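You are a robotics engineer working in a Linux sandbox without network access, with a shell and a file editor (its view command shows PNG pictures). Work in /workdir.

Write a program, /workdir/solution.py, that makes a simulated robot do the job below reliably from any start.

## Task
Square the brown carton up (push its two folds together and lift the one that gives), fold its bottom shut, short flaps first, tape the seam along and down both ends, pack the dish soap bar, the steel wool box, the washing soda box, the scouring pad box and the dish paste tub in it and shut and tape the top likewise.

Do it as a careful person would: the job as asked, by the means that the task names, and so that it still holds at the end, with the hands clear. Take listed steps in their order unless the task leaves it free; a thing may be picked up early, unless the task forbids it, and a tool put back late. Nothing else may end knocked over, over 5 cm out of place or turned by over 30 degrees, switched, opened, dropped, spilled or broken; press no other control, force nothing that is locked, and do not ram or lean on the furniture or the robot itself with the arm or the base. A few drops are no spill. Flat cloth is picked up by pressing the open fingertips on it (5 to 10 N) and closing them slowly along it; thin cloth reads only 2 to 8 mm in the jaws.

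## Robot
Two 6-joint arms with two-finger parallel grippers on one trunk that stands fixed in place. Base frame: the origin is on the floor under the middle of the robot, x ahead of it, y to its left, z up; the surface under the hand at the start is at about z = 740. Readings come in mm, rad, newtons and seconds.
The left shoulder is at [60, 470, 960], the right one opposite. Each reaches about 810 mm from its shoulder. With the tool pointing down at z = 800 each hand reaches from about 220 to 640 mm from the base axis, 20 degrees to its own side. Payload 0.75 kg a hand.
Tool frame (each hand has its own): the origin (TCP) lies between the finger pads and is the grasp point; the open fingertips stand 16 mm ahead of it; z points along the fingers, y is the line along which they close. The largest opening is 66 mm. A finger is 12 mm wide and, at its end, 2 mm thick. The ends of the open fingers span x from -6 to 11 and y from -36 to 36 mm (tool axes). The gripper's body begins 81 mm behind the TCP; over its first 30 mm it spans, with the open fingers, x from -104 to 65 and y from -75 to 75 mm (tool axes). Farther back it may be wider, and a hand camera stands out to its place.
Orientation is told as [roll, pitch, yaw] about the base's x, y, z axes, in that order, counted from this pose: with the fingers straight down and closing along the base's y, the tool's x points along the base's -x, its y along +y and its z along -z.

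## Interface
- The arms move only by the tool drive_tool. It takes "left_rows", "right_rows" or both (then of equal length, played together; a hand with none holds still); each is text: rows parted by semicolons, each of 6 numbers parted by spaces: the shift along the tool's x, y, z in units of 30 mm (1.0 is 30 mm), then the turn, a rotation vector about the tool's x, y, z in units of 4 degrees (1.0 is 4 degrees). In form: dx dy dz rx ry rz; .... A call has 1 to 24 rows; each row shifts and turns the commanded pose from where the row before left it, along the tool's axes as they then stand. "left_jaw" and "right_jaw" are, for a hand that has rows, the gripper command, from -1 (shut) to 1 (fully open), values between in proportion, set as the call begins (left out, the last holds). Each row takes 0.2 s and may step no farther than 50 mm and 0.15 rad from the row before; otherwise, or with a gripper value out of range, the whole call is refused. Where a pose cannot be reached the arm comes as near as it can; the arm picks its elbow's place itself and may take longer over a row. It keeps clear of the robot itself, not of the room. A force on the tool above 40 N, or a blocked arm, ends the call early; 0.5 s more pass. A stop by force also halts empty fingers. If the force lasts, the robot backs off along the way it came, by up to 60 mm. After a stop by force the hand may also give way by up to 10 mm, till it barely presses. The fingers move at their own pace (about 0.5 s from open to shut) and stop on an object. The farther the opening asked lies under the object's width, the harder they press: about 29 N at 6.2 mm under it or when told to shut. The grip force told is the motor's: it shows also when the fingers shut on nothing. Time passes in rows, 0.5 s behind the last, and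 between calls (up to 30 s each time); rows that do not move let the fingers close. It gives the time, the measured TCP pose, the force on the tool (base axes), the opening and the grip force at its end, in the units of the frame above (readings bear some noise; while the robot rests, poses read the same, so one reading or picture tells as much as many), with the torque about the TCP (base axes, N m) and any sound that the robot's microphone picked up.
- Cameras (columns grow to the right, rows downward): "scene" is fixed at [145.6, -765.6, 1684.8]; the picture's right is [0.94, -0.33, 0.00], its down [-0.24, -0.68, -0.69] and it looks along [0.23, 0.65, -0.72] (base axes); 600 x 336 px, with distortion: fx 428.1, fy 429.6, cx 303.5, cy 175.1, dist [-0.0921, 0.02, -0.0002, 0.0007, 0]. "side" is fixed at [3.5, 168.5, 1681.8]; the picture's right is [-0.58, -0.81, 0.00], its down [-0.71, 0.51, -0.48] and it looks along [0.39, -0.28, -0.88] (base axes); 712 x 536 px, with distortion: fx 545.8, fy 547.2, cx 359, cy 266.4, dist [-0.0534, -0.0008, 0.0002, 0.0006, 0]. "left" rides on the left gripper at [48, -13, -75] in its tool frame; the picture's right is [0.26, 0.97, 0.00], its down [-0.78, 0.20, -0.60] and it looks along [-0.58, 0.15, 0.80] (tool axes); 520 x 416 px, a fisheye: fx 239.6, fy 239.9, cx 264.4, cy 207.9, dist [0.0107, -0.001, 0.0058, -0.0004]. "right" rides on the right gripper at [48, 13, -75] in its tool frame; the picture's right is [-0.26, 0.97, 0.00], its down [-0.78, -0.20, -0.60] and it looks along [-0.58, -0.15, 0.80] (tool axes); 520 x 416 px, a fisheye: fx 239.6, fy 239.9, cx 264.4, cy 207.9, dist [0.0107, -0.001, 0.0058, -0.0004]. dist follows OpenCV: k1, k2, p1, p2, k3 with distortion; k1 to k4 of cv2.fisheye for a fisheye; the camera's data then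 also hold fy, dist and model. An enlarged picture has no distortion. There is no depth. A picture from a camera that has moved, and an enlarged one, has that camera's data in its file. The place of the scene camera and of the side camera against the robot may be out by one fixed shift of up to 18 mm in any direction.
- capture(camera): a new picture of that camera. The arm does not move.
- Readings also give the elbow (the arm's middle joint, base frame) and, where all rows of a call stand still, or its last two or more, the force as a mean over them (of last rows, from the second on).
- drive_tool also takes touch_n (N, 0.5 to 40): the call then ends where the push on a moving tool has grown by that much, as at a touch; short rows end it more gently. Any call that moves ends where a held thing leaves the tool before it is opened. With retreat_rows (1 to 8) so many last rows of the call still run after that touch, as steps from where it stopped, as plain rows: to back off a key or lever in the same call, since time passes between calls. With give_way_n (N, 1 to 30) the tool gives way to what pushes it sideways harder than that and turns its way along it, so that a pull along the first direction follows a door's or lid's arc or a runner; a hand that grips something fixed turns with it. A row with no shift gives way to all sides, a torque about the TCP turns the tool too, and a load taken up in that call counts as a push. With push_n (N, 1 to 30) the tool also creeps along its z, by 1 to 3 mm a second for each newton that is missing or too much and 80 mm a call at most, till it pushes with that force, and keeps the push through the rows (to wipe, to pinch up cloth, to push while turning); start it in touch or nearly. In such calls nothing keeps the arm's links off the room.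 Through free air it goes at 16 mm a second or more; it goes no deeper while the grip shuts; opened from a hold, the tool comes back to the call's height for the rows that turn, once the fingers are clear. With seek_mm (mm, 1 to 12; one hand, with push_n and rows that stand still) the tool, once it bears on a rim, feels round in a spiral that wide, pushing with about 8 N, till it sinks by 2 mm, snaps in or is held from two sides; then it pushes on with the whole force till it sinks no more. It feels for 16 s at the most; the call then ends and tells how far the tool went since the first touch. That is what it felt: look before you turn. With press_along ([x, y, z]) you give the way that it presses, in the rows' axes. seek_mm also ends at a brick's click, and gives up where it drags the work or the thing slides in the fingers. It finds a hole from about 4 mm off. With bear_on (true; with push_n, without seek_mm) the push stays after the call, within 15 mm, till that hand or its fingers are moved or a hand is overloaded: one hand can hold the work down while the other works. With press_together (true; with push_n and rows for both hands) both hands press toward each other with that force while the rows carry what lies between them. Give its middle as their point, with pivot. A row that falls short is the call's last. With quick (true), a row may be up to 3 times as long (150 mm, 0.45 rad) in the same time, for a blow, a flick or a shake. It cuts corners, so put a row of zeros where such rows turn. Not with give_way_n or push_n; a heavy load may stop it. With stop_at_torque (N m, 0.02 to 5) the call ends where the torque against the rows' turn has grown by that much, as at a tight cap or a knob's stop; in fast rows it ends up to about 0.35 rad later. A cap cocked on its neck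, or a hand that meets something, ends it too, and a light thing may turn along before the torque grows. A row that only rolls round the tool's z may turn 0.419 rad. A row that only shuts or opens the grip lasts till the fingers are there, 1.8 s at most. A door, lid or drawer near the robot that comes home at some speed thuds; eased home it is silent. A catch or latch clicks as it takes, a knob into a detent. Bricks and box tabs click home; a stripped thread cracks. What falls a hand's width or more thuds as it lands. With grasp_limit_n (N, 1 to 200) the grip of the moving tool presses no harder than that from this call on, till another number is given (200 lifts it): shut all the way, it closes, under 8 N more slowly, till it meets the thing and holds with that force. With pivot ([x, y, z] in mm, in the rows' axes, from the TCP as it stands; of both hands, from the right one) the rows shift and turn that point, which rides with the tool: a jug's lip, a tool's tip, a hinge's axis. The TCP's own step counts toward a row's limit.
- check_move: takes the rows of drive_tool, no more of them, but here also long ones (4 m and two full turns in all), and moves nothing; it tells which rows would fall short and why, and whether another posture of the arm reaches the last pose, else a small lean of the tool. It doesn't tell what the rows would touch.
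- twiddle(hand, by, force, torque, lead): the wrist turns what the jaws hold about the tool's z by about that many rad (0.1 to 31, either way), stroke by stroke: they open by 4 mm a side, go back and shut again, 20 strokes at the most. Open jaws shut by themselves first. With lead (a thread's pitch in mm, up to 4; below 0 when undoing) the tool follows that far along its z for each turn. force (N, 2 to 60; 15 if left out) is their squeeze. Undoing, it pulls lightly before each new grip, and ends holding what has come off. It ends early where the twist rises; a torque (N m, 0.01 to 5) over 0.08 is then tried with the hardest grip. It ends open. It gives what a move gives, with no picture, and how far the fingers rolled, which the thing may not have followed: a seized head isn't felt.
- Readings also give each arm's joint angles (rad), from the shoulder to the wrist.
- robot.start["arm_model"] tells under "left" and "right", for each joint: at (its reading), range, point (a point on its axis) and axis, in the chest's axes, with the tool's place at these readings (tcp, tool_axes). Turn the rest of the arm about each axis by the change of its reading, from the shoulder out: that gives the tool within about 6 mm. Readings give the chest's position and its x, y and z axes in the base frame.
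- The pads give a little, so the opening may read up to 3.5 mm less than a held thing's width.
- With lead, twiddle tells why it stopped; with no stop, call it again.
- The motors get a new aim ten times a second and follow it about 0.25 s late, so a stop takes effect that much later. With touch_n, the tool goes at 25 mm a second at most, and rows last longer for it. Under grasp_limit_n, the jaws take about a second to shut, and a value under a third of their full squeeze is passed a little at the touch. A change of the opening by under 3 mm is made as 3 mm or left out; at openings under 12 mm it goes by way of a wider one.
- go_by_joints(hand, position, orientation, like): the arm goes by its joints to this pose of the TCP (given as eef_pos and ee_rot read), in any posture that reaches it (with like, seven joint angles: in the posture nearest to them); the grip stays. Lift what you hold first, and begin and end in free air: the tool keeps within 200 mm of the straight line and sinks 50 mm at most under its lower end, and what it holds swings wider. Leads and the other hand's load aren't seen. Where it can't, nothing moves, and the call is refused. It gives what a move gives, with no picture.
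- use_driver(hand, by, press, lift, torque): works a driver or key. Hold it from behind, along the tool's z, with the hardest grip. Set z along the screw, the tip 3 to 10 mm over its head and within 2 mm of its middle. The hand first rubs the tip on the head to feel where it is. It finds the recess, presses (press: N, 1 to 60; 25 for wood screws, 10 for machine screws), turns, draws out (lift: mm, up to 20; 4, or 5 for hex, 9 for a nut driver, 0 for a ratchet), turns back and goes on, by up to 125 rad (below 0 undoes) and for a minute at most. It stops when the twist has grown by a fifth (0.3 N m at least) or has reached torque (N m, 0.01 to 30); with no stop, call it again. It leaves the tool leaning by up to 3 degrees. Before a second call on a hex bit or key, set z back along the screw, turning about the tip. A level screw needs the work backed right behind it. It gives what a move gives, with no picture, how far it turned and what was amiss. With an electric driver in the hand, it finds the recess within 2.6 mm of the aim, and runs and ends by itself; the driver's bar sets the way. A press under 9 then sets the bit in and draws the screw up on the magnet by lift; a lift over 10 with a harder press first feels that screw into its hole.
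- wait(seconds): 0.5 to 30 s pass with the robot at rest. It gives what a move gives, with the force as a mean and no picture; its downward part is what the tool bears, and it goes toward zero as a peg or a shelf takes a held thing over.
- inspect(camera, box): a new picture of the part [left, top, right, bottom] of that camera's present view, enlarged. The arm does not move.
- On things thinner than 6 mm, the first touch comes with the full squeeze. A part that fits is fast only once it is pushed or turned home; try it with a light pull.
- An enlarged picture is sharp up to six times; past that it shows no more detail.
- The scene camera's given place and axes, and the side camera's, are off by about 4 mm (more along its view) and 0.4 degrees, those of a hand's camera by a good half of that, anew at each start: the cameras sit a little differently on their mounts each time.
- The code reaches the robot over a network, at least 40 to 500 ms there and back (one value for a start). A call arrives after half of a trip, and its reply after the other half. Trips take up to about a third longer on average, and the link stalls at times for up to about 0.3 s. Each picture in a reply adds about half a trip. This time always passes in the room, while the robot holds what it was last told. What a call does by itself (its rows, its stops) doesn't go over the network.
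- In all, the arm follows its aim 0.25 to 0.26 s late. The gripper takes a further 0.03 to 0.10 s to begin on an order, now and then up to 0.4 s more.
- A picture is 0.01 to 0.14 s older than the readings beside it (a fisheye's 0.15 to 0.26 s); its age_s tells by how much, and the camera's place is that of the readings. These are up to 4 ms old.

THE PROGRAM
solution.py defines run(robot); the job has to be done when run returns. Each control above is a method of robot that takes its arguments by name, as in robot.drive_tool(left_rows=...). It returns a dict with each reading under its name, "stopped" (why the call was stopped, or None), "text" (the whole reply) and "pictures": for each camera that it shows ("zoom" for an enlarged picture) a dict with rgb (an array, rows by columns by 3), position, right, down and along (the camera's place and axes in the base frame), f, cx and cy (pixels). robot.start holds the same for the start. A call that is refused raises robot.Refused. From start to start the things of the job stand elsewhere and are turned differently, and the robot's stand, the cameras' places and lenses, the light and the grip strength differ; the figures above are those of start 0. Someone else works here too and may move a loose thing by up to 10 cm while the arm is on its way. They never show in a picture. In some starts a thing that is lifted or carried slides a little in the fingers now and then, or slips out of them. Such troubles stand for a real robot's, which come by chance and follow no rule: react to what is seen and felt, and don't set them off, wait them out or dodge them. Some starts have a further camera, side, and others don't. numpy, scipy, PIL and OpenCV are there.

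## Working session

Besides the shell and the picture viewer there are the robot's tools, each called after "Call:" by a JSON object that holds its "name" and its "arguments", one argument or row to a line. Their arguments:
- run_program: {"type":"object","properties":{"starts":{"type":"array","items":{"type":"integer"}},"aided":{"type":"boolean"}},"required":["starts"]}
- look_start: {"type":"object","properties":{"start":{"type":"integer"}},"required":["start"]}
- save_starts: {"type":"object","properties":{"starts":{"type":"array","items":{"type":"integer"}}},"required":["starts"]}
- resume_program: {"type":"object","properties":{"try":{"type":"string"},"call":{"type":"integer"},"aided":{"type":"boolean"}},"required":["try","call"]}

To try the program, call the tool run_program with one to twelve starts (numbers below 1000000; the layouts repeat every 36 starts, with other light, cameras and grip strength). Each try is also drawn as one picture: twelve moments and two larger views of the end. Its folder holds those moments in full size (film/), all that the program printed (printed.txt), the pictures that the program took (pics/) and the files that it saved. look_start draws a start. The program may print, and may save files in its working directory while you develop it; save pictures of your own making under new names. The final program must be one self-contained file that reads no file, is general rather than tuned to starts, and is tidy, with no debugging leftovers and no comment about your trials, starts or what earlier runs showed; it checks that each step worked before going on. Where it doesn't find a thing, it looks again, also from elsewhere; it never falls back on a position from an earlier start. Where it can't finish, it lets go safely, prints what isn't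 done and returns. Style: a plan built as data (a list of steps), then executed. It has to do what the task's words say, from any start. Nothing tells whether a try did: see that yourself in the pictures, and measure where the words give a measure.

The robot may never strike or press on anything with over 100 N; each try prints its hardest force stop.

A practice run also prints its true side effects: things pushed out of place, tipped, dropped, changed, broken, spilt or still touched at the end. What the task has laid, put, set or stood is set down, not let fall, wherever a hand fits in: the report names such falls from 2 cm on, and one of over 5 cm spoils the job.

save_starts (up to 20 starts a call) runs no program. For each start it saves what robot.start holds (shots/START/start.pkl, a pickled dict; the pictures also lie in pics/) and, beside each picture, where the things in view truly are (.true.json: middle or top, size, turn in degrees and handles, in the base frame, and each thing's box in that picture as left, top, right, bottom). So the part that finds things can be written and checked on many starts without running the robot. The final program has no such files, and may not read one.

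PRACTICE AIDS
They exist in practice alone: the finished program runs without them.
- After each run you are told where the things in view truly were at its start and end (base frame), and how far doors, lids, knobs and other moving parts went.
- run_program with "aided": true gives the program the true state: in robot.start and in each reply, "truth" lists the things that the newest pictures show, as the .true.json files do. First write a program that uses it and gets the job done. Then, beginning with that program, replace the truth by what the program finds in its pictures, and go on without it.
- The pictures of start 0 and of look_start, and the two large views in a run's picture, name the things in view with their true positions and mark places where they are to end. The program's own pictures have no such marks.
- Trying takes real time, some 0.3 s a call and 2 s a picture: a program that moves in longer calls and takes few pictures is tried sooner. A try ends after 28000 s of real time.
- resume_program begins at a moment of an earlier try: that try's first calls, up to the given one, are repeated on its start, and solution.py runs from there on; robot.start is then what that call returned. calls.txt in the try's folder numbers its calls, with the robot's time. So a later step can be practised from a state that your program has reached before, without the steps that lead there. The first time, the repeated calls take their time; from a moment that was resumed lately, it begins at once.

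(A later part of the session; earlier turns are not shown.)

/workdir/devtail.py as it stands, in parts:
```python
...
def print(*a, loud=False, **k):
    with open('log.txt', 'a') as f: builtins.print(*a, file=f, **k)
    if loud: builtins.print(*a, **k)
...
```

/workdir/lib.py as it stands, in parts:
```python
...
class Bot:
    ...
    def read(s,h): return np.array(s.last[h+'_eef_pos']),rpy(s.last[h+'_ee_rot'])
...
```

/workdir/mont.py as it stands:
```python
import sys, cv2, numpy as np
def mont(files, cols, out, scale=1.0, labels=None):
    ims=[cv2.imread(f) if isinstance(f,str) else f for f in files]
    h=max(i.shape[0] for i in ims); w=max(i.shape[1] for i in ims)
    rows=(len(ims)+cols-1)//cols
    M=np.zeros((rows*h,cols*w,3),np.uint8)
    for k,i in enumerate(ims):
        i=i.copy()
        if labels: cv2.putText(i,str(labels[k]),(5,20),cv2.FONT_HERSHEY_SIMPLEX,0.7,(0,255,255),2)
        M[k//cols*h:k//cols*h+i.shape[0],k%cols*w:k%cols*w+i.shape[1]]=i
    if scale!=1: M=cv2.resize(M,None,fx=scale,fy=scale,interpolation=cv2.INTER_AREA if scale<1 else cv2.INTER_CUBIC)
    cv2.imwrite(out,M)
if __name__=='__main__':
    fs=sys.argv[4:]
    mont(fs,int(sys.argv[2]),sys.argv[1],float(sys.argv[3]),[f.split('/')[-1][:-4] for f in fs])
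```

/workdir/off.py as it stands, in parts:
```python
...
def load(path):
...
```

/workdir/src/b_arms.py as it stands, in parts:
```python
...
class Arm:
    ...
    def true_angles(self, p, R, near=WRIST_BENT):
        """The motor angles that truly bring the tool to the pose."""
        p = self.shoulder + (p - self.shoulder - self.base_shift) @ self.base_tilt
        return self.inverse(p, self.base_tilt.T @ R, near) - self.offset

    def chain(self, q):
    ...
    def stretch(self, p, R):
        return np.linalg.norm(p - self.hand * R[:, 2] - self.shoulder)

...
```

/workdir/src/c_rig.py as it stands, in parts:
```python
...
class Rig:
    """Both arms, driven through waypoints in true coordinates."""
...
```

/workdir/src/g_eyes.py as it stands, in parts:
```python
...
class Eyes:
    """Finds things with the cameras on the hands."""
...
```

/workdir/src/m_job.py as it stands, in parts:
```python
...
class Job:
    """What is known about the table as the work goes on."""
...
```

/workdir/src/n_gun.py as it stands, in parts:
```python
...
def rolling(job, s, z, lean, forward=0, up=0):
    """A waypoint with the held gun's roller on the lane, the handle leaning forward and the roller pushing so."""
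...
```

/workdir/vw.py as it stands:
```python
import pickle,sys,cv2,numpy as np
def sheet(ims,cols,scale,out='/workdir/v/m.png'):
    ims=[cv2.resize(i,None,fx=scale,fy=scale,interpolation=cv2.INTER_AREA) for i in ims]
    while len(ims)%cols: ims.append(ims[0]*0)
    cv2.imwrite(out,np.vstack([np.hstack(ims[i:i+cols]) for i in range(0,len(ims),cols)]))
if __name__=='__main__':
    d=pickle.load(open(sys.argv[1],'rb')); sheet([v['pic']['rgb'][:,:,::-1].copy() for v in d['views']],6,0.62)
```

```bash
cd /workdir && cat src/d_shapes.py src/g_eyes.py; cat devtail.py
```

```text
# ---------------------------------------------------------------- shapes
# A shape is a list of convex prisms; a prism is an array of its two end rings of corners.

BOARD, FLAP = 3.5, 70
HINGE_HEIGHTS = (50.75, 47.25)                         # long and short flaps, from the carton's middle
UPRIGHT, SHUT = (0, 0, 0, 0), (90, 90, 90, 90)         # flap angles: far, left, near, right
ON_FLAPS, ON_BOTTOM = TABLE + 172, TABLE + 102.75      # height of the upper long hinges of the standing carton
HALF_LENGTH, HALF_WIDTH, HALF_HEIGHT = 103.5, 73.5, 120.5   # outside, with the flaps out


def slab(corner, a, b, c):
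    ring = corner + np.array([0 * a, a, a + b, b])
    return np.array([ring, ring + c])


def block(middle, size):
    return slab(middle - size / 2, *np.diag(size))


def drum(foot, radius, height):
    ring = foot + 1.006 * radius * np.array([heading(angle) for angle in range(0, 360, 15)])
    return np.array([ring, ring + height * Z])


def carton(fold, upper, lower):
    """Walls and flaps about the carton's middle, its axis along z; fold is the angle between the walls."""
    slant = 70 * heading(180 - fold)
    corners = [-100 * X - slant, 100 * X - slant, 100 * X + slant, -100 * X + slant]
    panels = []
    for k, (a, b) in enumerate(zip(corners, corners[1:] + corners[:1])):
        run, half = unit(b - a), HINGE_HEIGHTS[k % 2]
        out = vec(run[1], -run[0], 0)
        panels.append(slab(a - half * Z, b - a, 2 * half * Z, BOARD * out))
        for up, angle in ((Z, upper[k]), (-Z, lower[k])):
            face = out * cos(angle) + up * sin(angle)
            panels.append(slab(a + 3 * run + half * up + BOARD / 2 * (out - face), b - a - 6 * run,
                               FLAP * (up * cos(angle) - out * sin(angle)), BOARD * face))
    return panels


def lying_carton(fold):
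    return [panel[..., [0, 2, 1]] + (TABLE + BOARD + 70 * sin(fold)) * Z for panel in carton(fold, UPRIGHT, UPRIGHT)]


def standing_carton(hinge, upper):
    """The carton with its upper long hinges at that height: on its open flaps, or on a closed end."""
    lower = UPRIGHT if hinge == ON_FLAPS else SHUT
    return [panel + (hinge - HINGE_HEIGHTS[0]) * Z for panel in carton(90, upper, lower)]


# The gun's own axes are those of a Spot at the middle of its roll, headed toward its roller, as it lies on its side.
ROLLER, GUN_WEIGHT_AT = vec(107.6, -61, 769), vec(-17, -11, 769)
HANDLE_END, HANDLE_SIDE = -189, -25.5


def lying_gun():
    """The red parts of the tape gun."""
    return [drum(793.5 * Z, 37.3, 1), block(vec(-125, -26, 769), vec(127, 18.5, 35))]


def gun_bulk():
    """Roughly the room that the whole lying gun takes."""
    return [drum(TABLE * Z, 58, 58), block(vec(75, -30, 768), vec(100, 95, 56)), block(vec(-120, -26, 768), vec(146, 28, 48))]


class Good:
    """One of the things to pack: its size, and the colours of its label's ground and ink."""

    def __init__(self, name, size, ground, ink, is_round=False):
        self.name, self.size, self.is_round = name, vec(*size), is_round
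        self.ground, self.ink = vec(*ground), vec(*ink)

    def shape(self, foot=TABLE):
        if self.is_round:
            return [drum(foot * Z, self.size[0] / 2, self.size[2])]
        return [block((foot + self.size[2] / 2) * Z, self.size)]

    def label(self, s, t):
        """How far these points of its top lie outside the rim, and their colour: a line of text and a band."""
        half = self.size / 2
        outside = np.hypot(s, t) - half[0] if self.is_round else np.maximum(abs(s) - half[0], abs(t) - half[1])
        inked = np.where(t < -0.6 * half[1], 1, 0.65 * (abs(t / half[1] - 0.42) < 0.24) * (abs(s) < 0.86 * half[0]))
        return outside, self.ground + inked[..., None] * (self.ink - self.ground)


WHITE, GREEN, ORANGE = (220, 228, 226), (88, 155, 102), (228, 145, 60)
SOAP = Good("dish soap bar", (80, 50, 30), (225, 228, 105), GREEN)
WOOL = Good("steel wool box", (75, 50, 40), (90, 140, 215), WHITE)
SODA = Good("washing soda box", (70, 45, 36), (205, 85, 75), WHITE)
PADS = Good("scouring pad box", (80, 50, 38), WHITE, GREEN)
TUB = Good("dish paste tub", (57, 57, 38), ORANGE, ORANGE, is_round=True)
GOODS = (SODA, TUB, PADS, WOOL, SOAP)                  # the easiest to tell first


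def solids(shape, spot):
    return [spot.place(prism) for prism in shape]


def placed(shape, pose):
    return solids(shape, Spot(pose[:2], pose[2]))


def edge_points(shape, spacing):
    """Points along all edges of a shape, as pairs of corner numbers and the share of the way between them."""
    pairs, first = [], 0
    for prism in shape:
        count = prism.shape[1]
        ring, following = first + np.arange(count), first + (np.arange(count) + 1) % count
        pairs += [np.c_[ring, following], np.c_[ring, following] + count, np.c_[ring, ring + count]]
        first += 2 * count
    pairs, corners = np.concatenate(pairs), corners_of(shape)
    counts = np.round(np.linalg.norm(corners[pairs[:, 0]] - corners[pairs[:, 1]], axis=1) / spacing + 0.1).astype(int)
    return np.repeat(pairs, counts, axis=0), np.concatenate([(np.arange(n) + 0.5) / max(n, 1) for n in counts])[:, None]


def corners_of(shape):
    return np.concatenate([prism.reshape(-1, 3) for prism in shape])


def between(corners, pairs, shares):
    return corners[pairs[:, 0]] * (1 - shares) + corners[pairs[:, 1]] * shares


def struck(shape, eye, points, depth=np.inf):
    """Which of the rays from the eye through the points meet the shape, before that multiple of their length."""
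    hit = np.zeros(len(points), bool)
    for ring, other in shape:
        cap = np.cross(ring[1] - ring[0], ring[2] - ring[1])
        normals = np.vstack([np.cross(np.roll(ring, -1, axis=0) - ring, other - ring), cap, cap])
        anchors = np.vstack([ring, ring[0], other[0]])
        normals *= np.sign(((anchors - (ring + other).mean(0) / 2) * normals).sum(1))[:, None]
        slopes = (points - eye) @ normals.T + 1e-9
        reach = ((anchors - eye) * normals).sum(1) / slopes
        enter = np.where(slopes < 0, reach, 0).max(1)
        hit |= enter < np.minimum(np.where(slopes > 0, reach, np.inf).min(1), depth)
    return hit


def outline(shape, eye, spacing, hidden_by=()):
    """The edge points of a shape that stand against the background, and the way out from each."""
    pairs, shares = edge_points(shape, spacing)
    corners = corners_of(shape)
    out = np.cross(corners[pairs[:, 1]] - corners[pairs[:, 0]], between(corners, pairs, shares) - eye)
    out /= np.linalg.norm(out, axis=1)[:, None]
    pairs, shares, out = np.r_[pairs, pairs], np.r_[shares, shares], np.r_[out, -out]
    for margin in (0.3, 3.5):
        free = ~struck(shape, eye, between(corners, pairs, shares) + margin * out)
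        pairs, shares, out = pairs[free], shares[free], out[free]
    free = ~struck(hidden_by, eye, between(corners, pairs, shares), 1)
    return pairs[free], shares[free], out[free]


# ---------------------------------------------------------------- eyes
# A stance is where a camera looks from: azimuth off the arm's own line, dip, distance and roll.

ALL_ROUND = ((-38, 58, 360), (-10, 62, 340, 75), (0, 68, 380), (38, 58, 360), (0, 62, 340, -75), (0, 55, 240))
WORK_AREA, GUN_AREA, GOODS_AREA = vec(420, 40, 745), vec(660, 40, 770), vec(500, -200, 760)


class Eyes:
    """Finds things with the cameras on the hands."""

    def __init__(self, rig):
        self.rig = rig
        self.tints = {hand: [] for hand in HANDS}
        self.table_near = self.table_left = None

    def picture(self, hand):
        view = View(self.rig.arms[hand], self.rig.angles(hand), self.rig.call("capture", camera=hand)["pictures"][hand])
        tint, brightness = view.table_colour() or (None, 180)
        if tint is not None:
            self.tints[hand].append(tint)
        view.balance(np.median(self.tints[hand] or [TABLE_TINT], axis=0), brightness)
        return view

    def look(self, hand, target, stances, above=860):
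        """Pictures of the target from as near the stances as the arm allows, the fingers above that height."""
        arm, views = self.rig.arms[hand], []
        for azimuth, dip, distance, *roll in stances:
            for dipped in sorted(range(30, 80, 3), key=lambda other: abs(other - dip)):
                waypoint = looking(hand, target, bearing(target - arm.shoulder) + SIDES[hand] * azimuth, dipped,
                                   max(distance, (above + 100 - target[2]) / sin(dipped)), *roll)
                if arm.reaches(waypoint, 560):
                    self.rig.go(hand, waypoint, jaw=66, step=40, spin=8, hold=2)
                    views.append(self.picture(hand))
                    break
        return views

    def from_aside(self, hands):
        self.rig.park(*hands)
        return [self.picture(hand) for hand in hands]

    def survey(self):
        """Look at the flat carton and the gun from many sides, to learn how the arms truly stand. Gives both."""
        arms = self.rig.arms
        for target in (WORK_AREA, WORK_AREA + 40 * X, WORK_AREA + 50 * Y):
            views = self.from_aside(HANDS)
            for hand in HANDS:
                views += self.look(hand, target, ALL_ROUND) + self.look(hand, GUN_AREA, ((25, 45, 250), (0, 50, 330)))
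                self.rig.park(hand)
            flat = search(views[2:6:2], lying_carton(2), "card", vec(*target[:2], 90), 180, range(-45, 46, 9), 20)[0]
            (flat,), _ = calibrate(views, arms, [(lying_carton(2), "card", flat)], rough=True)
            gun = search(views, lying_gun(), "red", vec(*GUN_AREA[:2], 90), 220, (-20, -10, 0, 10, 20), 10)[0]
            poses, agreeing = calibrate(views, arms, [(lying_carton(2), "card", flat), (lying_gun(), "red", gun)], rough=False)
            self.table_left = table_edge(views, Y, np.arange(100, 480, 2.0), np.arange(290, 620, 10))
            self.table_near = -table_edge(views, -X, np.arange(-340, -180, 2.0), np.arange(-450, 150, 10))
            self.note("survey", views, flat, gun, poses, agreeing, self.table_near, self.table_left)
            if agreeing > 0.65:
                return [Spot(pose[:2], pose[2]) for pose in poses]
        raise Trouble("the flat carton and the tape gun were not found")

    def fit(self, name, views, model, colours, guess, spreads, span, turns):
        """Fit a model to the views; its first three values are its pose. Gives nothing if it does not fit."""
        pose, step = guess[:3], max(7, span / 7)
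        for reach, angles in ((span, turns), (1.5 * step, turns / 3)):
            pose = search(views, model(*guess[3:]), colours, pose, reach, np.linspace(-angles, angles, 7), step)[0]
            step = 5
        values, share, count = refine(views, lambda values: placed(model(*values[3:]), values[:3]), colours,
                                      np.r_[pose, guess[3:]], np.r_[20, 20, 10, spreads])
        self.note(name, views, values, share, count)
        return (Spot(values[:2], values[2]), values[3:]) if share > 0.65 and count > 40 else None

    def find(self, name, views, hands, above, model, colours, guess, extras=(), spreads=()):
        """Find a thing near the guess in the views; failing that farther off, and then from elsewhere."""
        start = vec(*guess.centre[:2], guess.yaw, *extras)
        for stances in ((), ((20, 55, 330), (-25, 62, 340))):
            for hand in hands if stances else ():
                views = views[:len(views) * (hand != hands[0])] + self.look(hand, guess.at(0, 0, 790), stances, above)
                self.rig.park(hand)
            for span, turns in ((35, 9), (130, 30)):
                found = self.fit(name, views, model, colours, start, spreads, span, turns)
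                if found:
                    return found
        raise Trouble(f"the {name} was not found")

    def flat_carton(self, guess):
        return self.find("flat carton", self.from_aside(HANDS), HANDS, 860, lambda: lying_carton(2), "card", guess)[0]

    def tube(self, guess):
        """The lying carton, and the angle between its walls."""
        spot, (fold,) = self.find("squared carton", self.from_aside(HANDS), HANDS, 950, lying_carton, "card", guess, [90], [15])
        return spot, fold

    def standing(self, guess, hinge, flaps, hands=HANDS):
        """The standing carton, and the angles of its upper flaps."""
        return self.find("standing carton", self.from_aside(hands), hands, hinge + 115,
                         lambda *angles: standing_carton(hinge, angles), "card", guess, flaps, [10] * 4)

    def gun(self, guess, hand, above):
        views = self.look(hand, guess.at(-50, 0, 775), ((-10, 55, 300),), above)
        return self.find("tape gun", views, [hand], above, lying_gun, "red", guess)[0]

    def held_gun(self, origin, axes):
        """How the gun sits in the right hand, from a guess: a point of the gun is at origin + axes @ point."""
        views = [self.picture(hand) for hand in HANDS]
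        p, R = self.rig.pose("right")

        def seated(values):
            spin = rot_exp(values[:3])
            return TIP + spin @ (origin - TIP) + values[3:], spin @ axes

        def model(values):
            at, turned = seated(values)
            return [p + (at + prism @ turned.T) @ R.T for prism in lying_gun()]

        fits = [refine(views, model, "red", vec(0, swing, 0, 0, 0, 0), vec(0.03, 0.15, 0.03, 8, 2, 8))
                for swing in (0, -0.08, 0.08, -0.2, 0.2)]
        values, share, count = max(fits, key=lambda fit: fit[2])
        self.note("held gun", views, values, share, count, p + R @ (seated(values)[0] + seated(values)[1] @ ROLLER))
        return seated(values)

    def goods(self, wanted, others, above=860):
        """Where the wanted goods lie, among the other solids."""
        found = {}
        for stances in (((0, 70, 300), (-40, 55, 280)), ((30, 60, 280), (-15, 50, 250))):
            views = sum((self.look("right", GOODS_AREA + x * X, stances, above) for x in (-130, 120)), [])
            for good in wanted:
                if good not in found:
                    known = [solid for other, pose in found.items() for solid in placed(other.shape(), pose)]
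                    pose, score = spot_good(views, good, GOODS_AREA, 280, others + known)
                    self.note(good.name, views, pose, score)
                    if score > 0.58:
                        found[good] = pose
            if len(found) == len(wanted):
                break
        return {good: Spot(pose[:2], pose[2]) for good, pose in found.items()}

    def good(self, good, guess, others):
        """Look closely at one of the goods; gives nothing if it is not near the guess."""
        views = []
        for stance in ((-25, 58, 220), (-50, 50, 260), (10, 60, 260)):
            views += self.look("right", guess.at(0, 0, 770), [stance], 880)
            for span in (30, 120) if views else ():
                pose, score = spot_good(views, good, guess.centre, span, others)
                self.note(good.name, views, pose, score)
                if score > 0.58:
                    return Spot(pose[:2], pose[2])

    def note(self, tag, views, *facts):
        pass


# ================================================================ DEV TAIL
import pickle, json, glob, traceback
np.set_printoptions(precision=1, suppress=True, linewidth=200)
import sys; sys.path.insert(0, '/workdir')
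import builtins
def print(*a, loud=False, **k):
    with open('log.txt', 'a') as f: builtins.print(*a, file=f, **k)
    if loud: builtins.print(*a, **k)
CAL20 = {'left': np.radians([-.9, .5, -.5, 2.2, -.3, -3.4]), 'right': np.radians([.3, .1, 0, -.5, -.3, .2])}
_call = Rig.call
def call(s, name, **k):
    try:
        r = _call(s, name, **k)
    except s.robot.Refused as e:
        print('  REFUSED', name, e); raise
    s.n = getattr(s, 'n', 0) + 1
    if r.get('truth'): s.truth = r['truth']; TRUTHS.append((s.n, r['truth']))
    ex = [l for l in r['text'].split('\n') if not l.startswith(('t:', 'left_', 'right_', 'chest', 'left joints', 'right joints', 'truth', 'stops so far')) and 'of its own' not in l and l != 'taken' and l.strip()]
    if ex: print(f'  [{s.n}]', ' | '.join(ex)[:400])
    return r
Rig.call = call
_play = Rig.play
def play(s, rows, jaws, options):
    for h, rs in rows.items():
        a = s.arms[h]; Q = np.array([a.aim_q] + [r[1] for r in rs]); far = max(a.stretch(*r[0][:2]) for r in rs); room = min(a.room(q) for q in Q[1:]); m = abs(Q[1:, 4]).min(); dq = abs(np.diff(Q, axis=0)).max()
        near = min(np.hypot(*(r[0][0] - a.hand * r[0][1][:, 2] - a.shoulder)[:2]) for r in rs)
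        if near < 200 or far > 585 or room < 0.03 or m < 0.15 or dq > 0.45: print(f'  IKWARN #{getattr(s,"n",0)+1} {h} near {near:.0f} far {far:.0f} room {room:.2f} q4 {m:.2f} dq {dq:.2f}', np.round(min(Q[1:], key=a.room), 2).tolist())
    return _play(s, rows, jaws, options)
Rig.play = play
def _proj(c, P):
    import lib; return lib.project(c, P)
def zoomat(rig, cam, P, size, name=None):
    cam = cam if cam in rig.cams else 'scene'
    c = rig.cams[cam]; uv = _proj(c, np.array([P]))[0]; d = (np.array(P) - c['position']) @ c['along']; H, W = c['rgb'].shape[:2]
    w = min(W, max(size * c['f'] / d, W / 6)); h = w * H / W; x = np.clip(uv[0] - w / 2, 0, W - w); y = np.clip(uv[1] - h / 2, 0, H - h)
    r = rig.call('inspect', camera=cam, box=[int(v) for v in (x, y, x + w, y + h)]); cv2.imwrite(f'{rig.n:03d}_{name or cam}.png', r['pictures']['zoom']['rgb'][:, :, ::-1])
    return {t['name'].replace('brown carton ', ''): t for t in r.get('truth') or []}
def angles_of(T):
    nm = lambda n: ''.join({'left': 'L', 'right': 'R', 'front': 'F', 'back': 'K', 'top': 't', 'bottom': 'b', 'wall': 'w', 'flap': ''}[w] for w in n.split())
    return ' '.join(f"{nm(n)}={t['now']:.0f}" for n, t in sorted(T.items(), key=lambda x: x[0].split()[-2:][0] * ('flap' in x[0]) + x[0]) if 'now' in t and (abs(t['now']) > 2.5) and not ('wall' in n and (n != 'left wall' or 86 < t['now'] < 92)))
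def true_box(T):
    c = lambda n: np.array(T[n]['centre']) if n in T else None
    F, K, L, R = c('brown carton'), c('back wall'), c('left wall'), c('right wall')
    if L is not None and R is not None: mid = (L + R) / 2
    elif F is not None and K is not None: mid = (F + K) / 2
    else: return None
    yaw = T['brown carton']['yaw'] if 'brown carton' in T else bearing(L - R)
    return mid, (yaw - 45) % 180 + 45
def goods_of(T, b):
    out = []
    for g in GOODS:
        if g.name in T and b:
            t = T[g.name]; l = Spot(b[0], b[1]).local(np.array(t['centre']))
            if abs(l[0]) < 130 and abs(l[1]) < 100: out.append(f"{g.name.split()[1]}{np.int32(l.round())} y{wrap(t['yaw'] - b[1] - 90, 180):.0f} t{t.get('tilt')}")
    return out
def note(job, tag, size=560, at=None, cam=None):
    rig = job.rig
    if not NOTES or getattr(job, 'step', 99) < NOTEFROM: return
    T = zoomat(rig, cam or DEVCAM, job.box.at(0, 0, 850) if at is None else at, size, 'n_' + tag.replace(' ', '_')); b = true_box(T); tl = T.get('brown carton', {}).get('tilt')
    print(f'#{rig.n} {tag}:', *[f"{h[0]}{rig.tip(h)} d{rig.pose(h)[0]-rig.aim(h)[0]} F{rig.force(h).round()}" for h in HANDS if np.linalg.norm(rig.aim(h)[0] - PARKED[h][0]) > 1], angles_of(T), *([f'box{b[0]} {b[1]:.0f}' + (f' tilt{tl}' if tl not in (90, None) else '')] if b else []), *(goods_of(T, b) if 12 < getattr(job, 'step', 0) < 21 else []))
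    if job.held and tag.startswith('roll '):
        lane = job.lane(); L = lambda v: np.array([v @ lane.along, v @ lane.across, v[2]]); p, R = rig.pose('right'); o, A = job.held; u = R @ A[:, 0]
        print(f'      rigid{lane.local(p+R@(o+A@ROLLER))-job.hinge*Z} lean {np.degrees(np.arctan2(-u@lane.along,-u[2])):.0f} F{L(rig.force("right"))} M{L(np.array(rig.now["right_moment"]))*100} w{rig.opening("right")}')
    return T
Job.note = note
def eyenote(s, tag, views, *facts):
    print(f'   eyes #{s.rig.n} {tag}:', *[np.round(f, 2).tolist() for f in facts])
    if SAVE:
        for v in views:
            if not hasattr(v, 'saved'): v.saved = len(VIEWS); VIEWS.append(dict(hand=v.arm.name, angles=v.angles, pic=v.lens, table=v.table, errors=v.arm.errors))
        FINDS.append((tag, s.rig.n, [v.saved for v in views], facts)); pickle.dump(dict(views=VIEWS, finds=FINDS, truth=TRUTHS, start=s.rig.begin), open('seen.pkl', 'wb'))
Eyes.note = eyenote
VIEWS, FINDS, TRUTHS, SAVE = [], [], [], True
def dump(job, index):
    rig = job.rig
    pickle.dump(dict(index=index, job={k: v for k, v in job.__dict__.items() if k not in ('rig', 'eyes')}, rig={k: v for k, v in rig.__dict__.items() if k not in ('robot',)},
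                     eyes={k: v for k, v in job.eyes.__dict__.items() if k != 'rig'}), open(f'state_{rig.n}.pkl', 'wb'))
class _U(pickle.Unpickler):
    def find_class(s, m, n): return globals()[n] if n in globals() and isinstance(globals()[n], type) and not m.startswith('numpy') else super().find_class(m, n)
import types
_m = types.ModuleType('devsol'); sys.modules['devsol'] = _m
for _n, _c in list(globals().items()):
    if isinstance(_c, type) and _c.__module__ == Rig.__module__ and _c is not Rig: _c.__module__ = 'devsol'; setattr(_m, _n, _c)
def run(robot):
    first = 0
    if RESUME:
        st = _U(open(RESUME, 'rb')).load(); first = st['index']
        job = Job.__new__(Job); job.rig = Rig.__new__(Rig); job.eyes = Eyes.__new__(Eyes)
        job.__dict__.update(st['job']); job.rig.__dict__.update(st['rig']); job.eyes.__dict__.update(st['eyes']); job.rig.robot = robot; job.eyes.rig = job.rig
        job.goods = {next(g for g in GOODS if g.name == k.name): v for k, v in job.goods.items()}
        if 'left_eef_pos' in robot.start: job.rig.now = robot.start
    else:
        job = Job(robot); job.rig.n = 0; job.rig.cams = dict(robot.start['pictures']); job.rig.begin = {k: v for k, v in robot.start.items() if k != 'pictures'}
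    if FIRST is not None: first = FIRST
    if EXTRA: return exec(open(EXTRA).read(), dict(globals(), job=job, rig=job.rig))
    for index, (label, action, *arguments) in enumerate(PLAN):
        if index < first: continue
        if index > UNTIL: break
        job.step = index
        try:
            action(job, *arguments)
        except Trouble as e:
            print('TROUBLE in', index, label, ':', e, loud=True); break
        except Exception:
            print(traceback.format_exc(), loud=True); break
        dump(job, index + 1); print(f'== {index} {label} done at call {job.rig.n} t={job.rig.now["t"]:.0f}')
```

View /workdir/v/m.png

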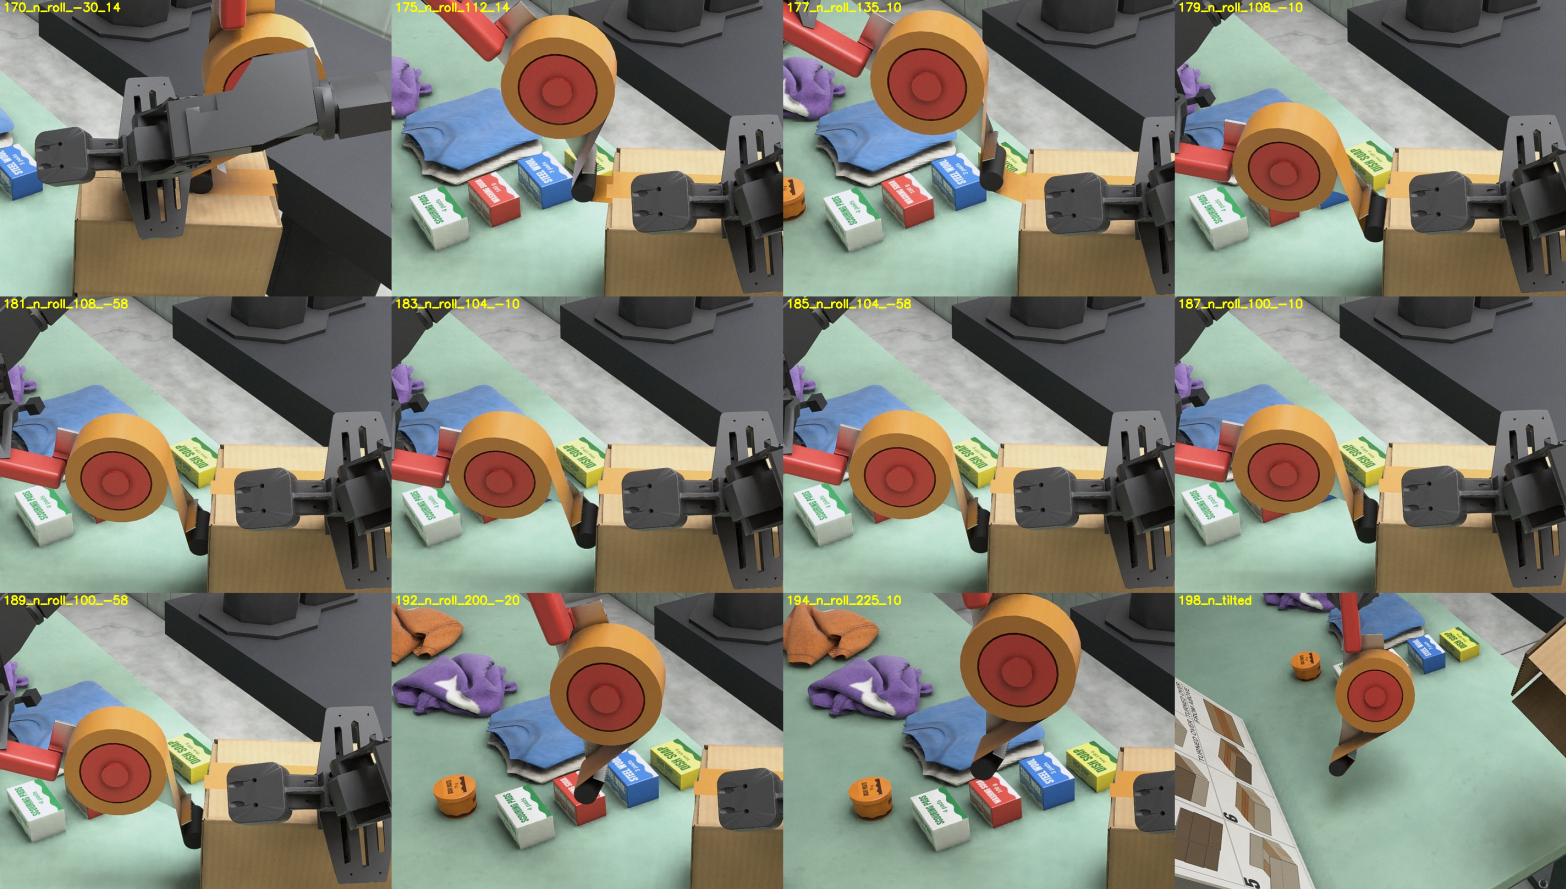

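```bash
cd /workdir && cd runs/067_start20 && python3 ../../mont.py /workdir/v/m.png 3 1.0 pics/245_right.png pics/252_left.png pics/253_right.png pics/255_left.png pics/260_right.png pics/262_right.png; ls film; python3 ../../mont.py /workdir/v/m2.png 2 1.0 198_n* 200_n* 202_n* 205_n*
```

```text
00_322s.png
01_343s.png
02_343s.png
03_364s.png
04_364s.png
05_386s.png
06_386s.png
07_407s.png
08_407s.png
09_429s.png
10_429s.png
11_451s.png
```

View /workdir/v/m.png

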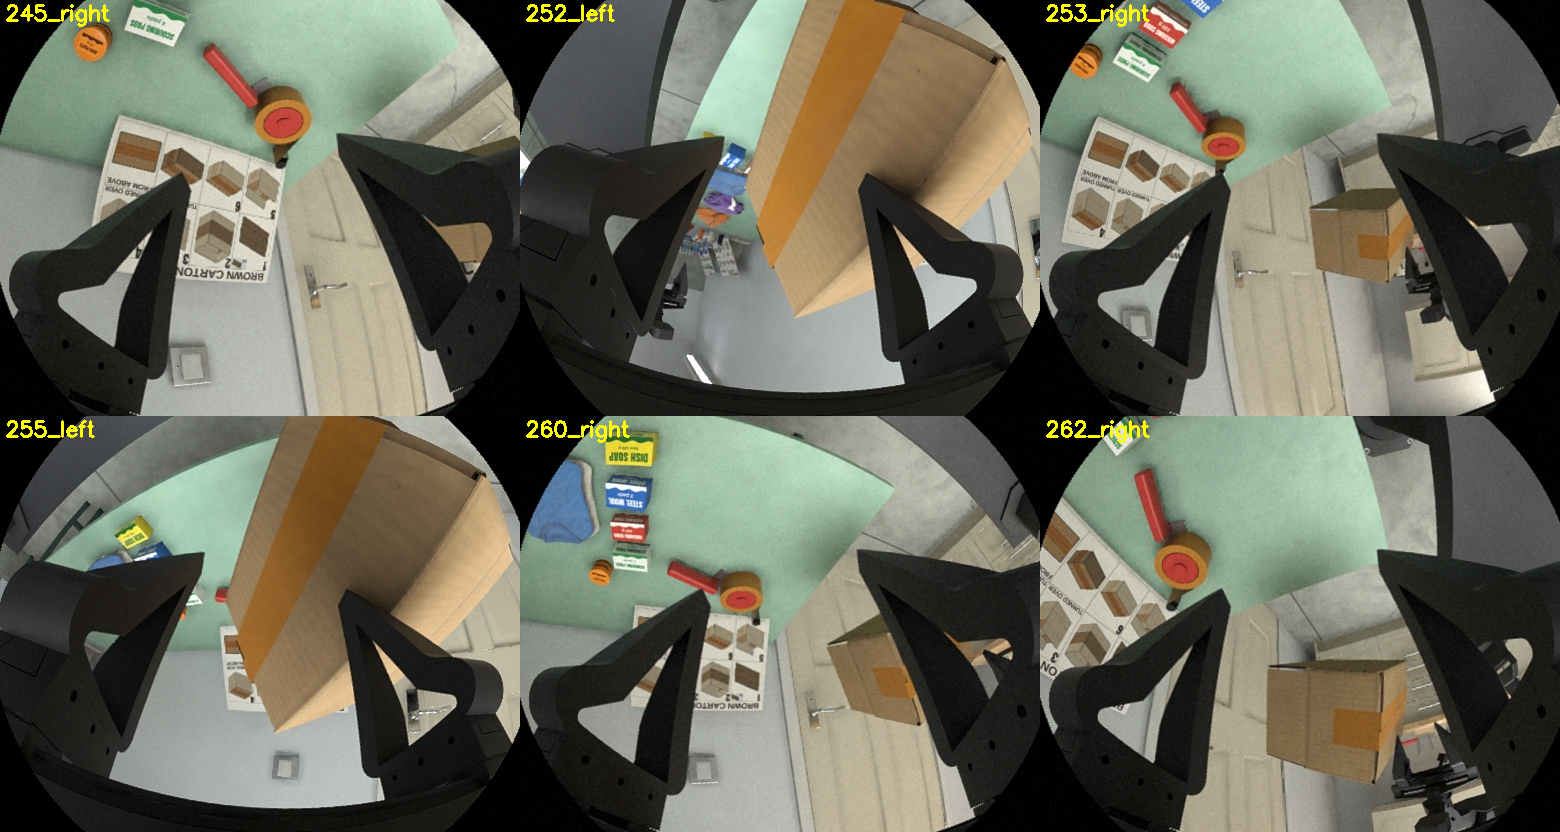

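View /workdir/runs/067_start20/film/11_451s.png

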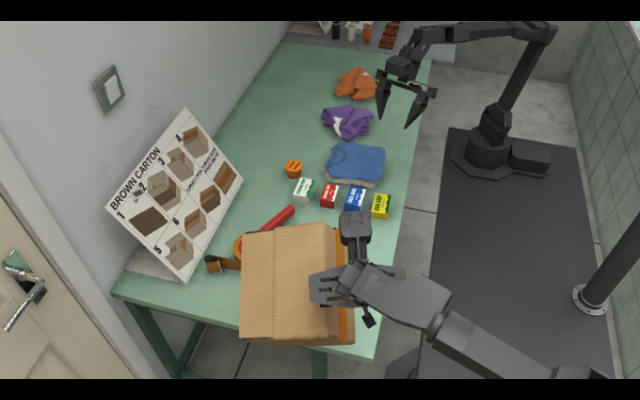

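```bash
cd /workdir
cat off.py | head -30; cat dry.py | head -120
```

```text
import pickle,glob,time,sys
for f in sorted(glob.glob('/workdir/src/*.py')): exec(compile(open(f).read(),f,'exec'))
np.set_printoptions(precision=1,suppress=True,linewidth=190)
from vw import sheet
def load(path):
    d=pickle.load(open(path,'rb')); arms={h:Arm(h,d['start']) for h in HANDS}; V=[]
    class Fake(Rig):
        def __init__(s): s.arms=arms
    rig=Fake()
    for v in d['views']:
        rig.now=v['now']; w=View(arms[v['hand']],rig.angles(v['hand']),v['pic']); w.tag=v['tag']; w.way=v.get('way'); w.tc=w.table_colour(); V.append(w)
    for h in HANDS:
        t=np.median([w.tc[0] for w in V if w.arm.name==h and w.tc],axis=0)
        for w in V:
            if w.arm.name==h: w.balance(t,w.tc[1] if w.tc else 180)
    return d,arms,V
def draw(view,things,base=None):
    im=cv2.resize(view.lens['rgb'][:,:,::-1] if base is None else base,None,fx=2,fy=2,interpolation=cv2.INTER_CUBIC)
    for bodies,col in things:
        pairs,shares,out=outline(bodies,view.eye,6); P=view.project(between(corners_of(bodies),pairs,shares))
        for p in P: cv2.circle(im,tuple(np.int32(np.clip(p*2+.5,-99,9999)*8)),8,(255,0,255),-1,cv2.LINE_AA,3)
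        m,_=match(view,bodies,col,3)
        for p in m[2]: cv2.circle(im,tuple(np.int32((p*2+.5)*8)),6,(255,0,0),-1,cv2.LINE_AA,3)
    return im
"""offline dry run: python3 dry.py [layouts...]  (-v: all warnings; -s a:b step range to report)"""
import sys
exec(open('/workdir/off.py').read())
from collections import defaultdict
L=pickle.load(open('/workdir/layouts.pkl','rb')); ST=pickle.load(open('/workdir/shots/20/start.pkl','rb'))
def box_pts(x0,x1,y0,y1,d0,d1,sp=12):
    ax=[np.linspace(a,b,max(2,int(abs(b-a)/sp)+1)) for a,b in ((x0,x1),(y0,y1),(16-d0,16-d1))]; P=np.stack(np.meshgrid(*ax),-1).reshape(-1,3)
    on=sum((P[:,i]==ax[i][0])|(P[:,i]==ax[i][-1]) for i in range(3)); return P[on>=2] if sp<20 else P[on>=1]
PARTS={'rail':box_pts(-30,30,-75,75,92,120),'bigcam':box_pts(-104,-60,-22,22,108,155),'cam':box_pts(45,65,-24,24,88,108),'body':box_pts(-30,30,-30,30,120,230,20)}
def depth(P,prism):
    ring,other=prism; cap=np.cross(ring[1]-ring[0],ring[2]-ring[1]); n=np.vstack([np.cross(np.roll(ring,-1,axis=0)-ring,other-ring),cap,cap]); a=np.vstack([ring,ring[0],other[0]])
    n*=np.sign(((a-(ring+other).mean(0)/2)*n).sum(1))[:,None]; n/=np.linalg.norm(n,axis=1)[:,None]; d=P@n.T-(a*n).sum(1); return np.where(d.max(1)>0,np.linalg.norm(np.maximum(d,0),axis=1) if len(n)==6 else d.max(1),d.max(1)).min()
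class World: pass
class DryRig(Rig):
    def __init__(s):
        s.arms={h:Arm(h,ST) for h in HANDS}; s.now=dict(ST); s.t=0; s.jaw={h:66 for h in HANDS}; s.sounds=''; s.width=None
        for h in HANDS: Rig.take_over(s,h)
    def angles(s,h): return s.arms[h].aim_q if s.arms[h].aim_q is not None else Rig.angles(s,h)
    def opening(s,h): return max(s.jaw[h],s.width or 2)
    def wait(s,t): s.t+=t
    def settle(s,*h,**k): s.t+=1.2
    def play(s,rows,jaws,options):
        n=len(next(iter(rows.values()))); s.t+=n*.2+.8*-(-n//24); s.jaw.update(jaws); import inspect as I; line=next(f'{f.filename.split("/")[-1][0]}{f.lineno}' for f in I.stack(0) if f.filename.split('/')[-1][0] in 'mnog')
        for i in range(n):
            for h in rows:
                a=s.arms[h]; w,q,a.way=rows[h][i]; dq=abs(q-a.aim_q).max(); a.aim_q=q; a.push=w[2]; p,R=w[:2]; wr=p-a.hand*R[:,2]-a.shoulder
                for k,v in (('far',580-np.linalg.norm(wr)),('near',np.hypot(*wr[:2])-190),('room',(a.room(q)-.02)*100),('q4',(abs(q[4])-.12)*100),('dq',(.5-dq)*100)): warn(h[0],k+(str(np.argmin(np.minimum(q-a.limits[:,0],a.limits[:,1]-q))) if k=='room' else ''),v,line)
            if CLEAR and (i%2==0 or i==n-1): s.clear(rows,line)
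        return True
    def clear(s,hands,line):
        j=W.job; obs={'beam':[block(vec(60,0,796),vec(200,1200,76))],'table':[block(vec(W.near+400,W.left-600,720),vec(800,1200,40))]}
        if j.gun and not j.held: obs['gun']=solids(gun_bulk()[:2],j.gun); obs['leaf']=[block(vec(W.hub[0]+135,W.hub[1]-30,900),vec(60,420,320))]
        if j.hinge and W.label not in ('turn the carton over',): obs['box']=solids(standing_carton(j.hinge,W.flaps(j)),j.box)
        obs['goods']=[b for g,sp in j.goods.items() for b in solids(g.shape(),sp)]
        cl={}
        for h in HANDS: p,R=s.aim(h)[:2]; cl[h]={k:p+P@R.T for k,P in PARTS.items()}
        if j.held:
            p,R=s.aim('right')[:2]; 
            if 'lay' not in W.label: cl['right']['roll']=p+(j.held[0]+corners_of(gun_bulk()[:1])@j.held[1].T)@R.T
        for h in hands:
            for k,P in cl[h].items():
                c=P.mean(0)
                for name,S in obs.items():
                    for b in S:
                        if (np.maximum(b.min((0,1))-P.max(0),P.min(0)-b.max((0,1)))).max()<8: warn(h[0],k+'-'+name,depth(P,b)-4,line)
        A,B=(np.concatenate(list(cl[h].values())+[s.tip(h)[None]]) for h in HANDS)
        if np.linalg.norm(A.mean(0)-B.mean(0))<400:
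            from scipy.spatial import cKDTree; warn('b','hands',cKDTree(A).query(B)[0].min()-30,line)
def warn(h,k,v,line):
    if v<0:
        key=(W.step,h,k,line); W.warn[key]=min(W.warn.get(key,0),v)
class DryEyes(Eyes):
    def picture(s,h): s.rig.t+=.2; return None
    def survey(s):
        s.from_aside(HANDS)
        for h in HANDS: s.look(h,WORK_AREA,ALL_ROUND); s.look(h,GUN_AREA,((25,45,250),(0,50,330))); s.rig.park(h)
        s.table_near,s.table_left=W.near,W.left; s.rig.t+=13; f=W.lay['flat']; return Spot(f[:2],f[2]),Spot(W.hub,W.lay['gunyaw'])
    def fit(s,name,views,model,colours,guess,*a): s.rig.t+=1.5; return Spot(guess[:2],guess[2]),guess[3:]
    def held_gun(s,o,a): return o,a
    def goods(s,wanted,others,above=860):
        for x in (-130,120): s.look('right',GOODS_AREA+x*X,((0,70,300),(-40,55,280)),above)
        s.rig.t+=10; return {g:Spot(W.lay['goods'][g.name][:2],W.lay['goods'][g.name][2]) for g in wanted}
    def good(s,good,guess,others): s.look('right',guess.at(0,0,770),[(-25,58,220)],880); s.rig.width=good.size[1]-1; return guess
W=World(); CLEAR='-q' not in sys.argv
def flaps(j):
    if 'long' in W.label: return (90,90,90,90) if W.ops.get('folds') else (0,90,j.flaps[2],90)
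    return (0,90,j.flaps[2] if 'top' not in W.label else 50,90) if 'short' in W.label else j.flaps
W.flaps=flaps
def traced(name):
    f=globals()[name]
    def g(*a,**k): W.ops[name]=W.ops.get(name,0)+1; W.log.append(name); return f(*a,**k)
    globals()[name]=g
for n in ('drag_gun','swing_handle','slide_gun','take_far_flap','drag'): traced(n)
Job.note=lambda j,tag,**k: W.ops.__setitem__('folds',1) if tag=='right folded' else None
def dry(lay,lo=0,hi=99,times=False):
    W.lay=L[lay]; W.hub=np.array(L[lay]['hub'])+[16,0]*0 if False else np.array(L[lay]['hub'],float); W.near,W.left=EDGES[lay]; W.warn={}; W.log=[]
    j=W.job=Job.__new__(Job); j.rig=DryRig(); j.eyes=DryEyes(j.rig); j.box=j.hinge=j.gun=j.gun_home=j.held=None; j.flaps=UPRIGHT; j.goods={}; info=[]
    global CLEAR; want='-q' not in sys.argv
    for W.step,(W.label,f,*a) in enumerate(PLAN):
        if W.step>hi: break
        W.ops={}; t=j.rig.t; CLEAR=want and W.step>=lo
        try: f(j,*a)
        except Trouble as e: info.append(f'TROUBLE{W.step} {e}')
        if times: print(W.step,W.label,round(j.rig.t-t))
        if W.step in (7,12): info.append(f'box{W.step}={np.int32(j.box.centre[:2])},{j.box.yaw:.0f}')
        if W.step==6: info.append(f'ready={np.int32(j.gun.centre[:2]-W.hub)},{j.gun.yaw:.0f}')
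        info+=[f'{W.step}:{k[:7]}'+(f'x{v}' if v>1 else '') for k,v in W.ops.items() if k!='folds' and (W.step,k) not in ((6,'swing_handle'),(7,'take_far_flap'),(20,'take_far_flap'),(24,'swing_handle'))or v>1]
    return j,info,{k:v for k,v in W.warn.items() if k[0]>=lo}
EDGES=pickle.load(open('/workdir/edges.pkl','rb'))
if __name__=='__main__':
    a=[x for x in sys.argv[1:] if not x.startswith('-') and ':' not in x]; lo,hi=next((map(int,x.split(':')) for x in sys.argv[1:] if ':' in x),(0,99)); lays=list(map(int,a)) or range(36)
    def one(l):
        j,info,w=dry(l,lo,hi,'-t' in sys.argv); return l,j.rig.t,info,w
    import multiprocessing as mp; ALL=defaultdict(dict)
    for l,t,info,w in mp.Pool(2).imap(one,lays) if len(lays)>1 else map(one,lays):
        if '-i' in sys.argv or any('TROUBLE' in x for x in info): print(l,f't={t:.0f}',*info)
        for k,v in w.items(): ALL[k[:3]].setdefault(l,[0,set()]); ALL[k[:3]][l][0]=min(ALL[k[:3]][l][0],v); ALL[k[:3]][l][1].add(k[3])
    for k,d in sorted(ALL.items()):
        o=sorted(d,key=lambda l:d[l][0]); print(*k,f'n={len(d)}',' '.join(f'{l}:{d[l][0]:.0f}' for l in o[:4]),','.join(sorted(set().union(*[v[1] for v in d.values()]))))
```

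```bash
cd /workdir && cat > ld.py <<'E'
exec(open('/workdir/off.py').read())
import types
class _U(pickle.Unpickler):
    def find_class(s,m,n): return globals()[n] if n in globals() and isinstance(globals()[n],type) and not m.startswith('numpy') else super().find_class(m,n)
def state(path):
    st=_U(open(path,'rb')).load(); job=Job.__new__(Job); job.rig=Rig.__new__(Rig); job.eyes=Eyes.__new__(Eyes)
    job.__dict__.update(st['job']); job.rig.__dict__.update(st['rig']); job.eyes.__dict__.update(st['eyes']); return job
E
cat > t1.py <<'E'
exec(open('/workdir/ld.py').read())
np.set_printoptions(precision=2)
job=state('runs/065_start20/state_160.pkl'); arm=job.rig.arms['right']
print(arm.limits.T, job.box.centre, job.box.yaw, job.held)
for st in [(-140,25,5),(-108,-55,5),(-85,14,10),(30,14,25),(85,14,40),(112,14,45),(135,10,60),(135,10,70),(135,-10,82),(120,-10,82),(108,-10,82),(108,-58,82),(108,-10,70),(108,-58,70),(108,-58,75),(150,-50,55),(200,-20,20)]:
    p,R,push=rolling(job,*st); q=arm.true_angles(p,R); _,_,pts,ax=arm.chain(q)
    J=np.r_[np.cross(ax,p-pts).T/1000,ax.T]
    print(st,q,round(arm.stretch(p,R)),p.round(),R[:,2], 'Fper Nm',np.linalg.norm(np.linalg.inv(J.T)[:3],axis=0).round(1))
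E
python3 t1.py
```

```text
[[-3.05 -1.82  0.03 -3.05 -1.83 -3.05]
 [ 3.05  1.22  3.11  3.05  2.2   3.05]] [388.14  33.04   0.  ] 142.7659712985973 (array([ 433.26,   31.43, -646.83]), array([[ 0.91, -0.  , -0.41],
       [-0.  ,  1.  , -0.  ],
       [ 0.41,  0.  ,  0.91]]))
(-140, 25, 5) [ 1.34  0.35  1.1  -0.58  0.66  0.74] 544 [ 266.  125. 1175.] [ 0.52  0.75 -0.41] Fper Nm [2.2 4.1 7.5 3.9 3.7 4.8]
(-108, -55, 5) [ 1.28  0.31  1.43 -0.81  0.4   1.01] 494 [ 291.  105. 1095.] [ 0.52  0.75 -0.41] Fper Nm [2.3 3.5 5.7 6.9 2.9 7.7]
(-85, 14, 10) [ 1.17  0.24  1.31 -0.32  0.48  0.55] 515 [ 326.   79. 1164.] [ 0.49  0.77 -0.4 ] Fper Nm [2.3 3.7 6.3 4.9 3.6 5.5]
(30, 14, 25) [ 0.7   0.23  1.38  0.83  0.53 -0.43] 503 [ 467.  -28. 1154.] [ 0.41  0.83 -0.37] Fper Nm [2.3 3.5 5.9 5.2 3.  6.1]
(85, 14, 40) [ 0.43  0.4   1.24  1.2   0.8  -0.61] 525 [ 556.  -95. 1128.] [ 0.34  0.89 -0.31] Fper Nm [2.1 3.8 6.6 3.5 2.4 5.1]
(112, 14, 45) [ 0.34  0.5   1.13  1.25  0.91 -0.58] 541 [ 591. -122. 1116.] [ 0.32  0.9  -0.29] Fper Nm [2.  4.1 7.3 3.1 2.3 5.1]
(135, 10, 60) [ 0.22  0.74  0.94  1.4   1.07 -0.49] 565 [ 644. -163. 1069.] [ 0.27  0.94 -0.2 ] Fper Nm [1.8 4.8 9.1 2.7 2.  5.6]
(135, 10, 70) [ 0.18  0.86  0.86  1.5   1.13 -0.43] 573 [ 662. -177. 1034.] [ 0.24  0.96 -0.14] Fper Nm [ 1.8  5.3 10.1  2.5  1.8  5.9]
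(135, -10, 82) [ 0.15  1.04  0.79  1.63  1.19 -0.39] 579 [ 677. -188.  968.] [ 0.23  0.97 -0.05] Fper Nm [ 1.7  5.8 11.2  2.4  1.7  6.4]
(120, -10, 82) [ 0.17  0.99  0.9   1.65  1.18 -0.45] 569 [ 665. -179.  968.] [ 0.23  0.97 -0.05] Fper Nm [1.8 5.  9.6 2.2 1.7 5.5]
(108, -10, 82) [ 0.18  0.95  0.98  1.68  1.17 -0.49] 561 [ 656. -172.  968.] [ 0.23  0.97 -0.05] Fper Nm [1.8 4.7 8.7 2.1 1.7 5.1]
(108, -58, 82) [ 0.18  1.04  0.97  1.71  1.18 -0.59] 561 [ 656. -172.  920.] [ 0.23  0.97 -0.05] Fper Nm [1.8 4.7 8.7 2.1 1.7 5.1]
(108, -10, 70) [ 0.22  0.8   1.05  1.57  1.09 -0.57] 552 [ 641. -160. 1014.] [ 0.24  0.96 -0.14] Fper Nm [1.8 4.3 8.  2.4 1.8 5. ]
(108, -58, 70) [ 0.22  0.87  1.09  1.62  1.09 -0.69] 547 [ 641. -160.  966.] [ 0.24  0.96 -0.14] Fper Nm [1.8 4.2 7.6 2.3 1.7 4.8]
(108, -58, 75) [ 0.2   0.94  1.04  1.66  1.13 -0.65] 553 [ 648. -166.  947.] [ 0.23  0.97 -0.1 ] Fper Nm [1.8 4.4 8.  2.2 1.7 4.9]
(150, -50, 55) [ 0.22  0.76  1.03  1.43  1.03 -0.68] 554 [ 646. -164. 1025.] [ 0.28  0.93 -0.23] Fper Nm [1.8 4.4 8.2 2.7 1.9 5.2]
(200, -20, 20) [ 0.41  0.42  1.17  1.    0.76 -0.76] 536 [ 586. -119. 1125.] [ 0.44  0.81 -0.39] Fper Nm [2.1 4.  7.1 3.8 2.8 5.2]
```

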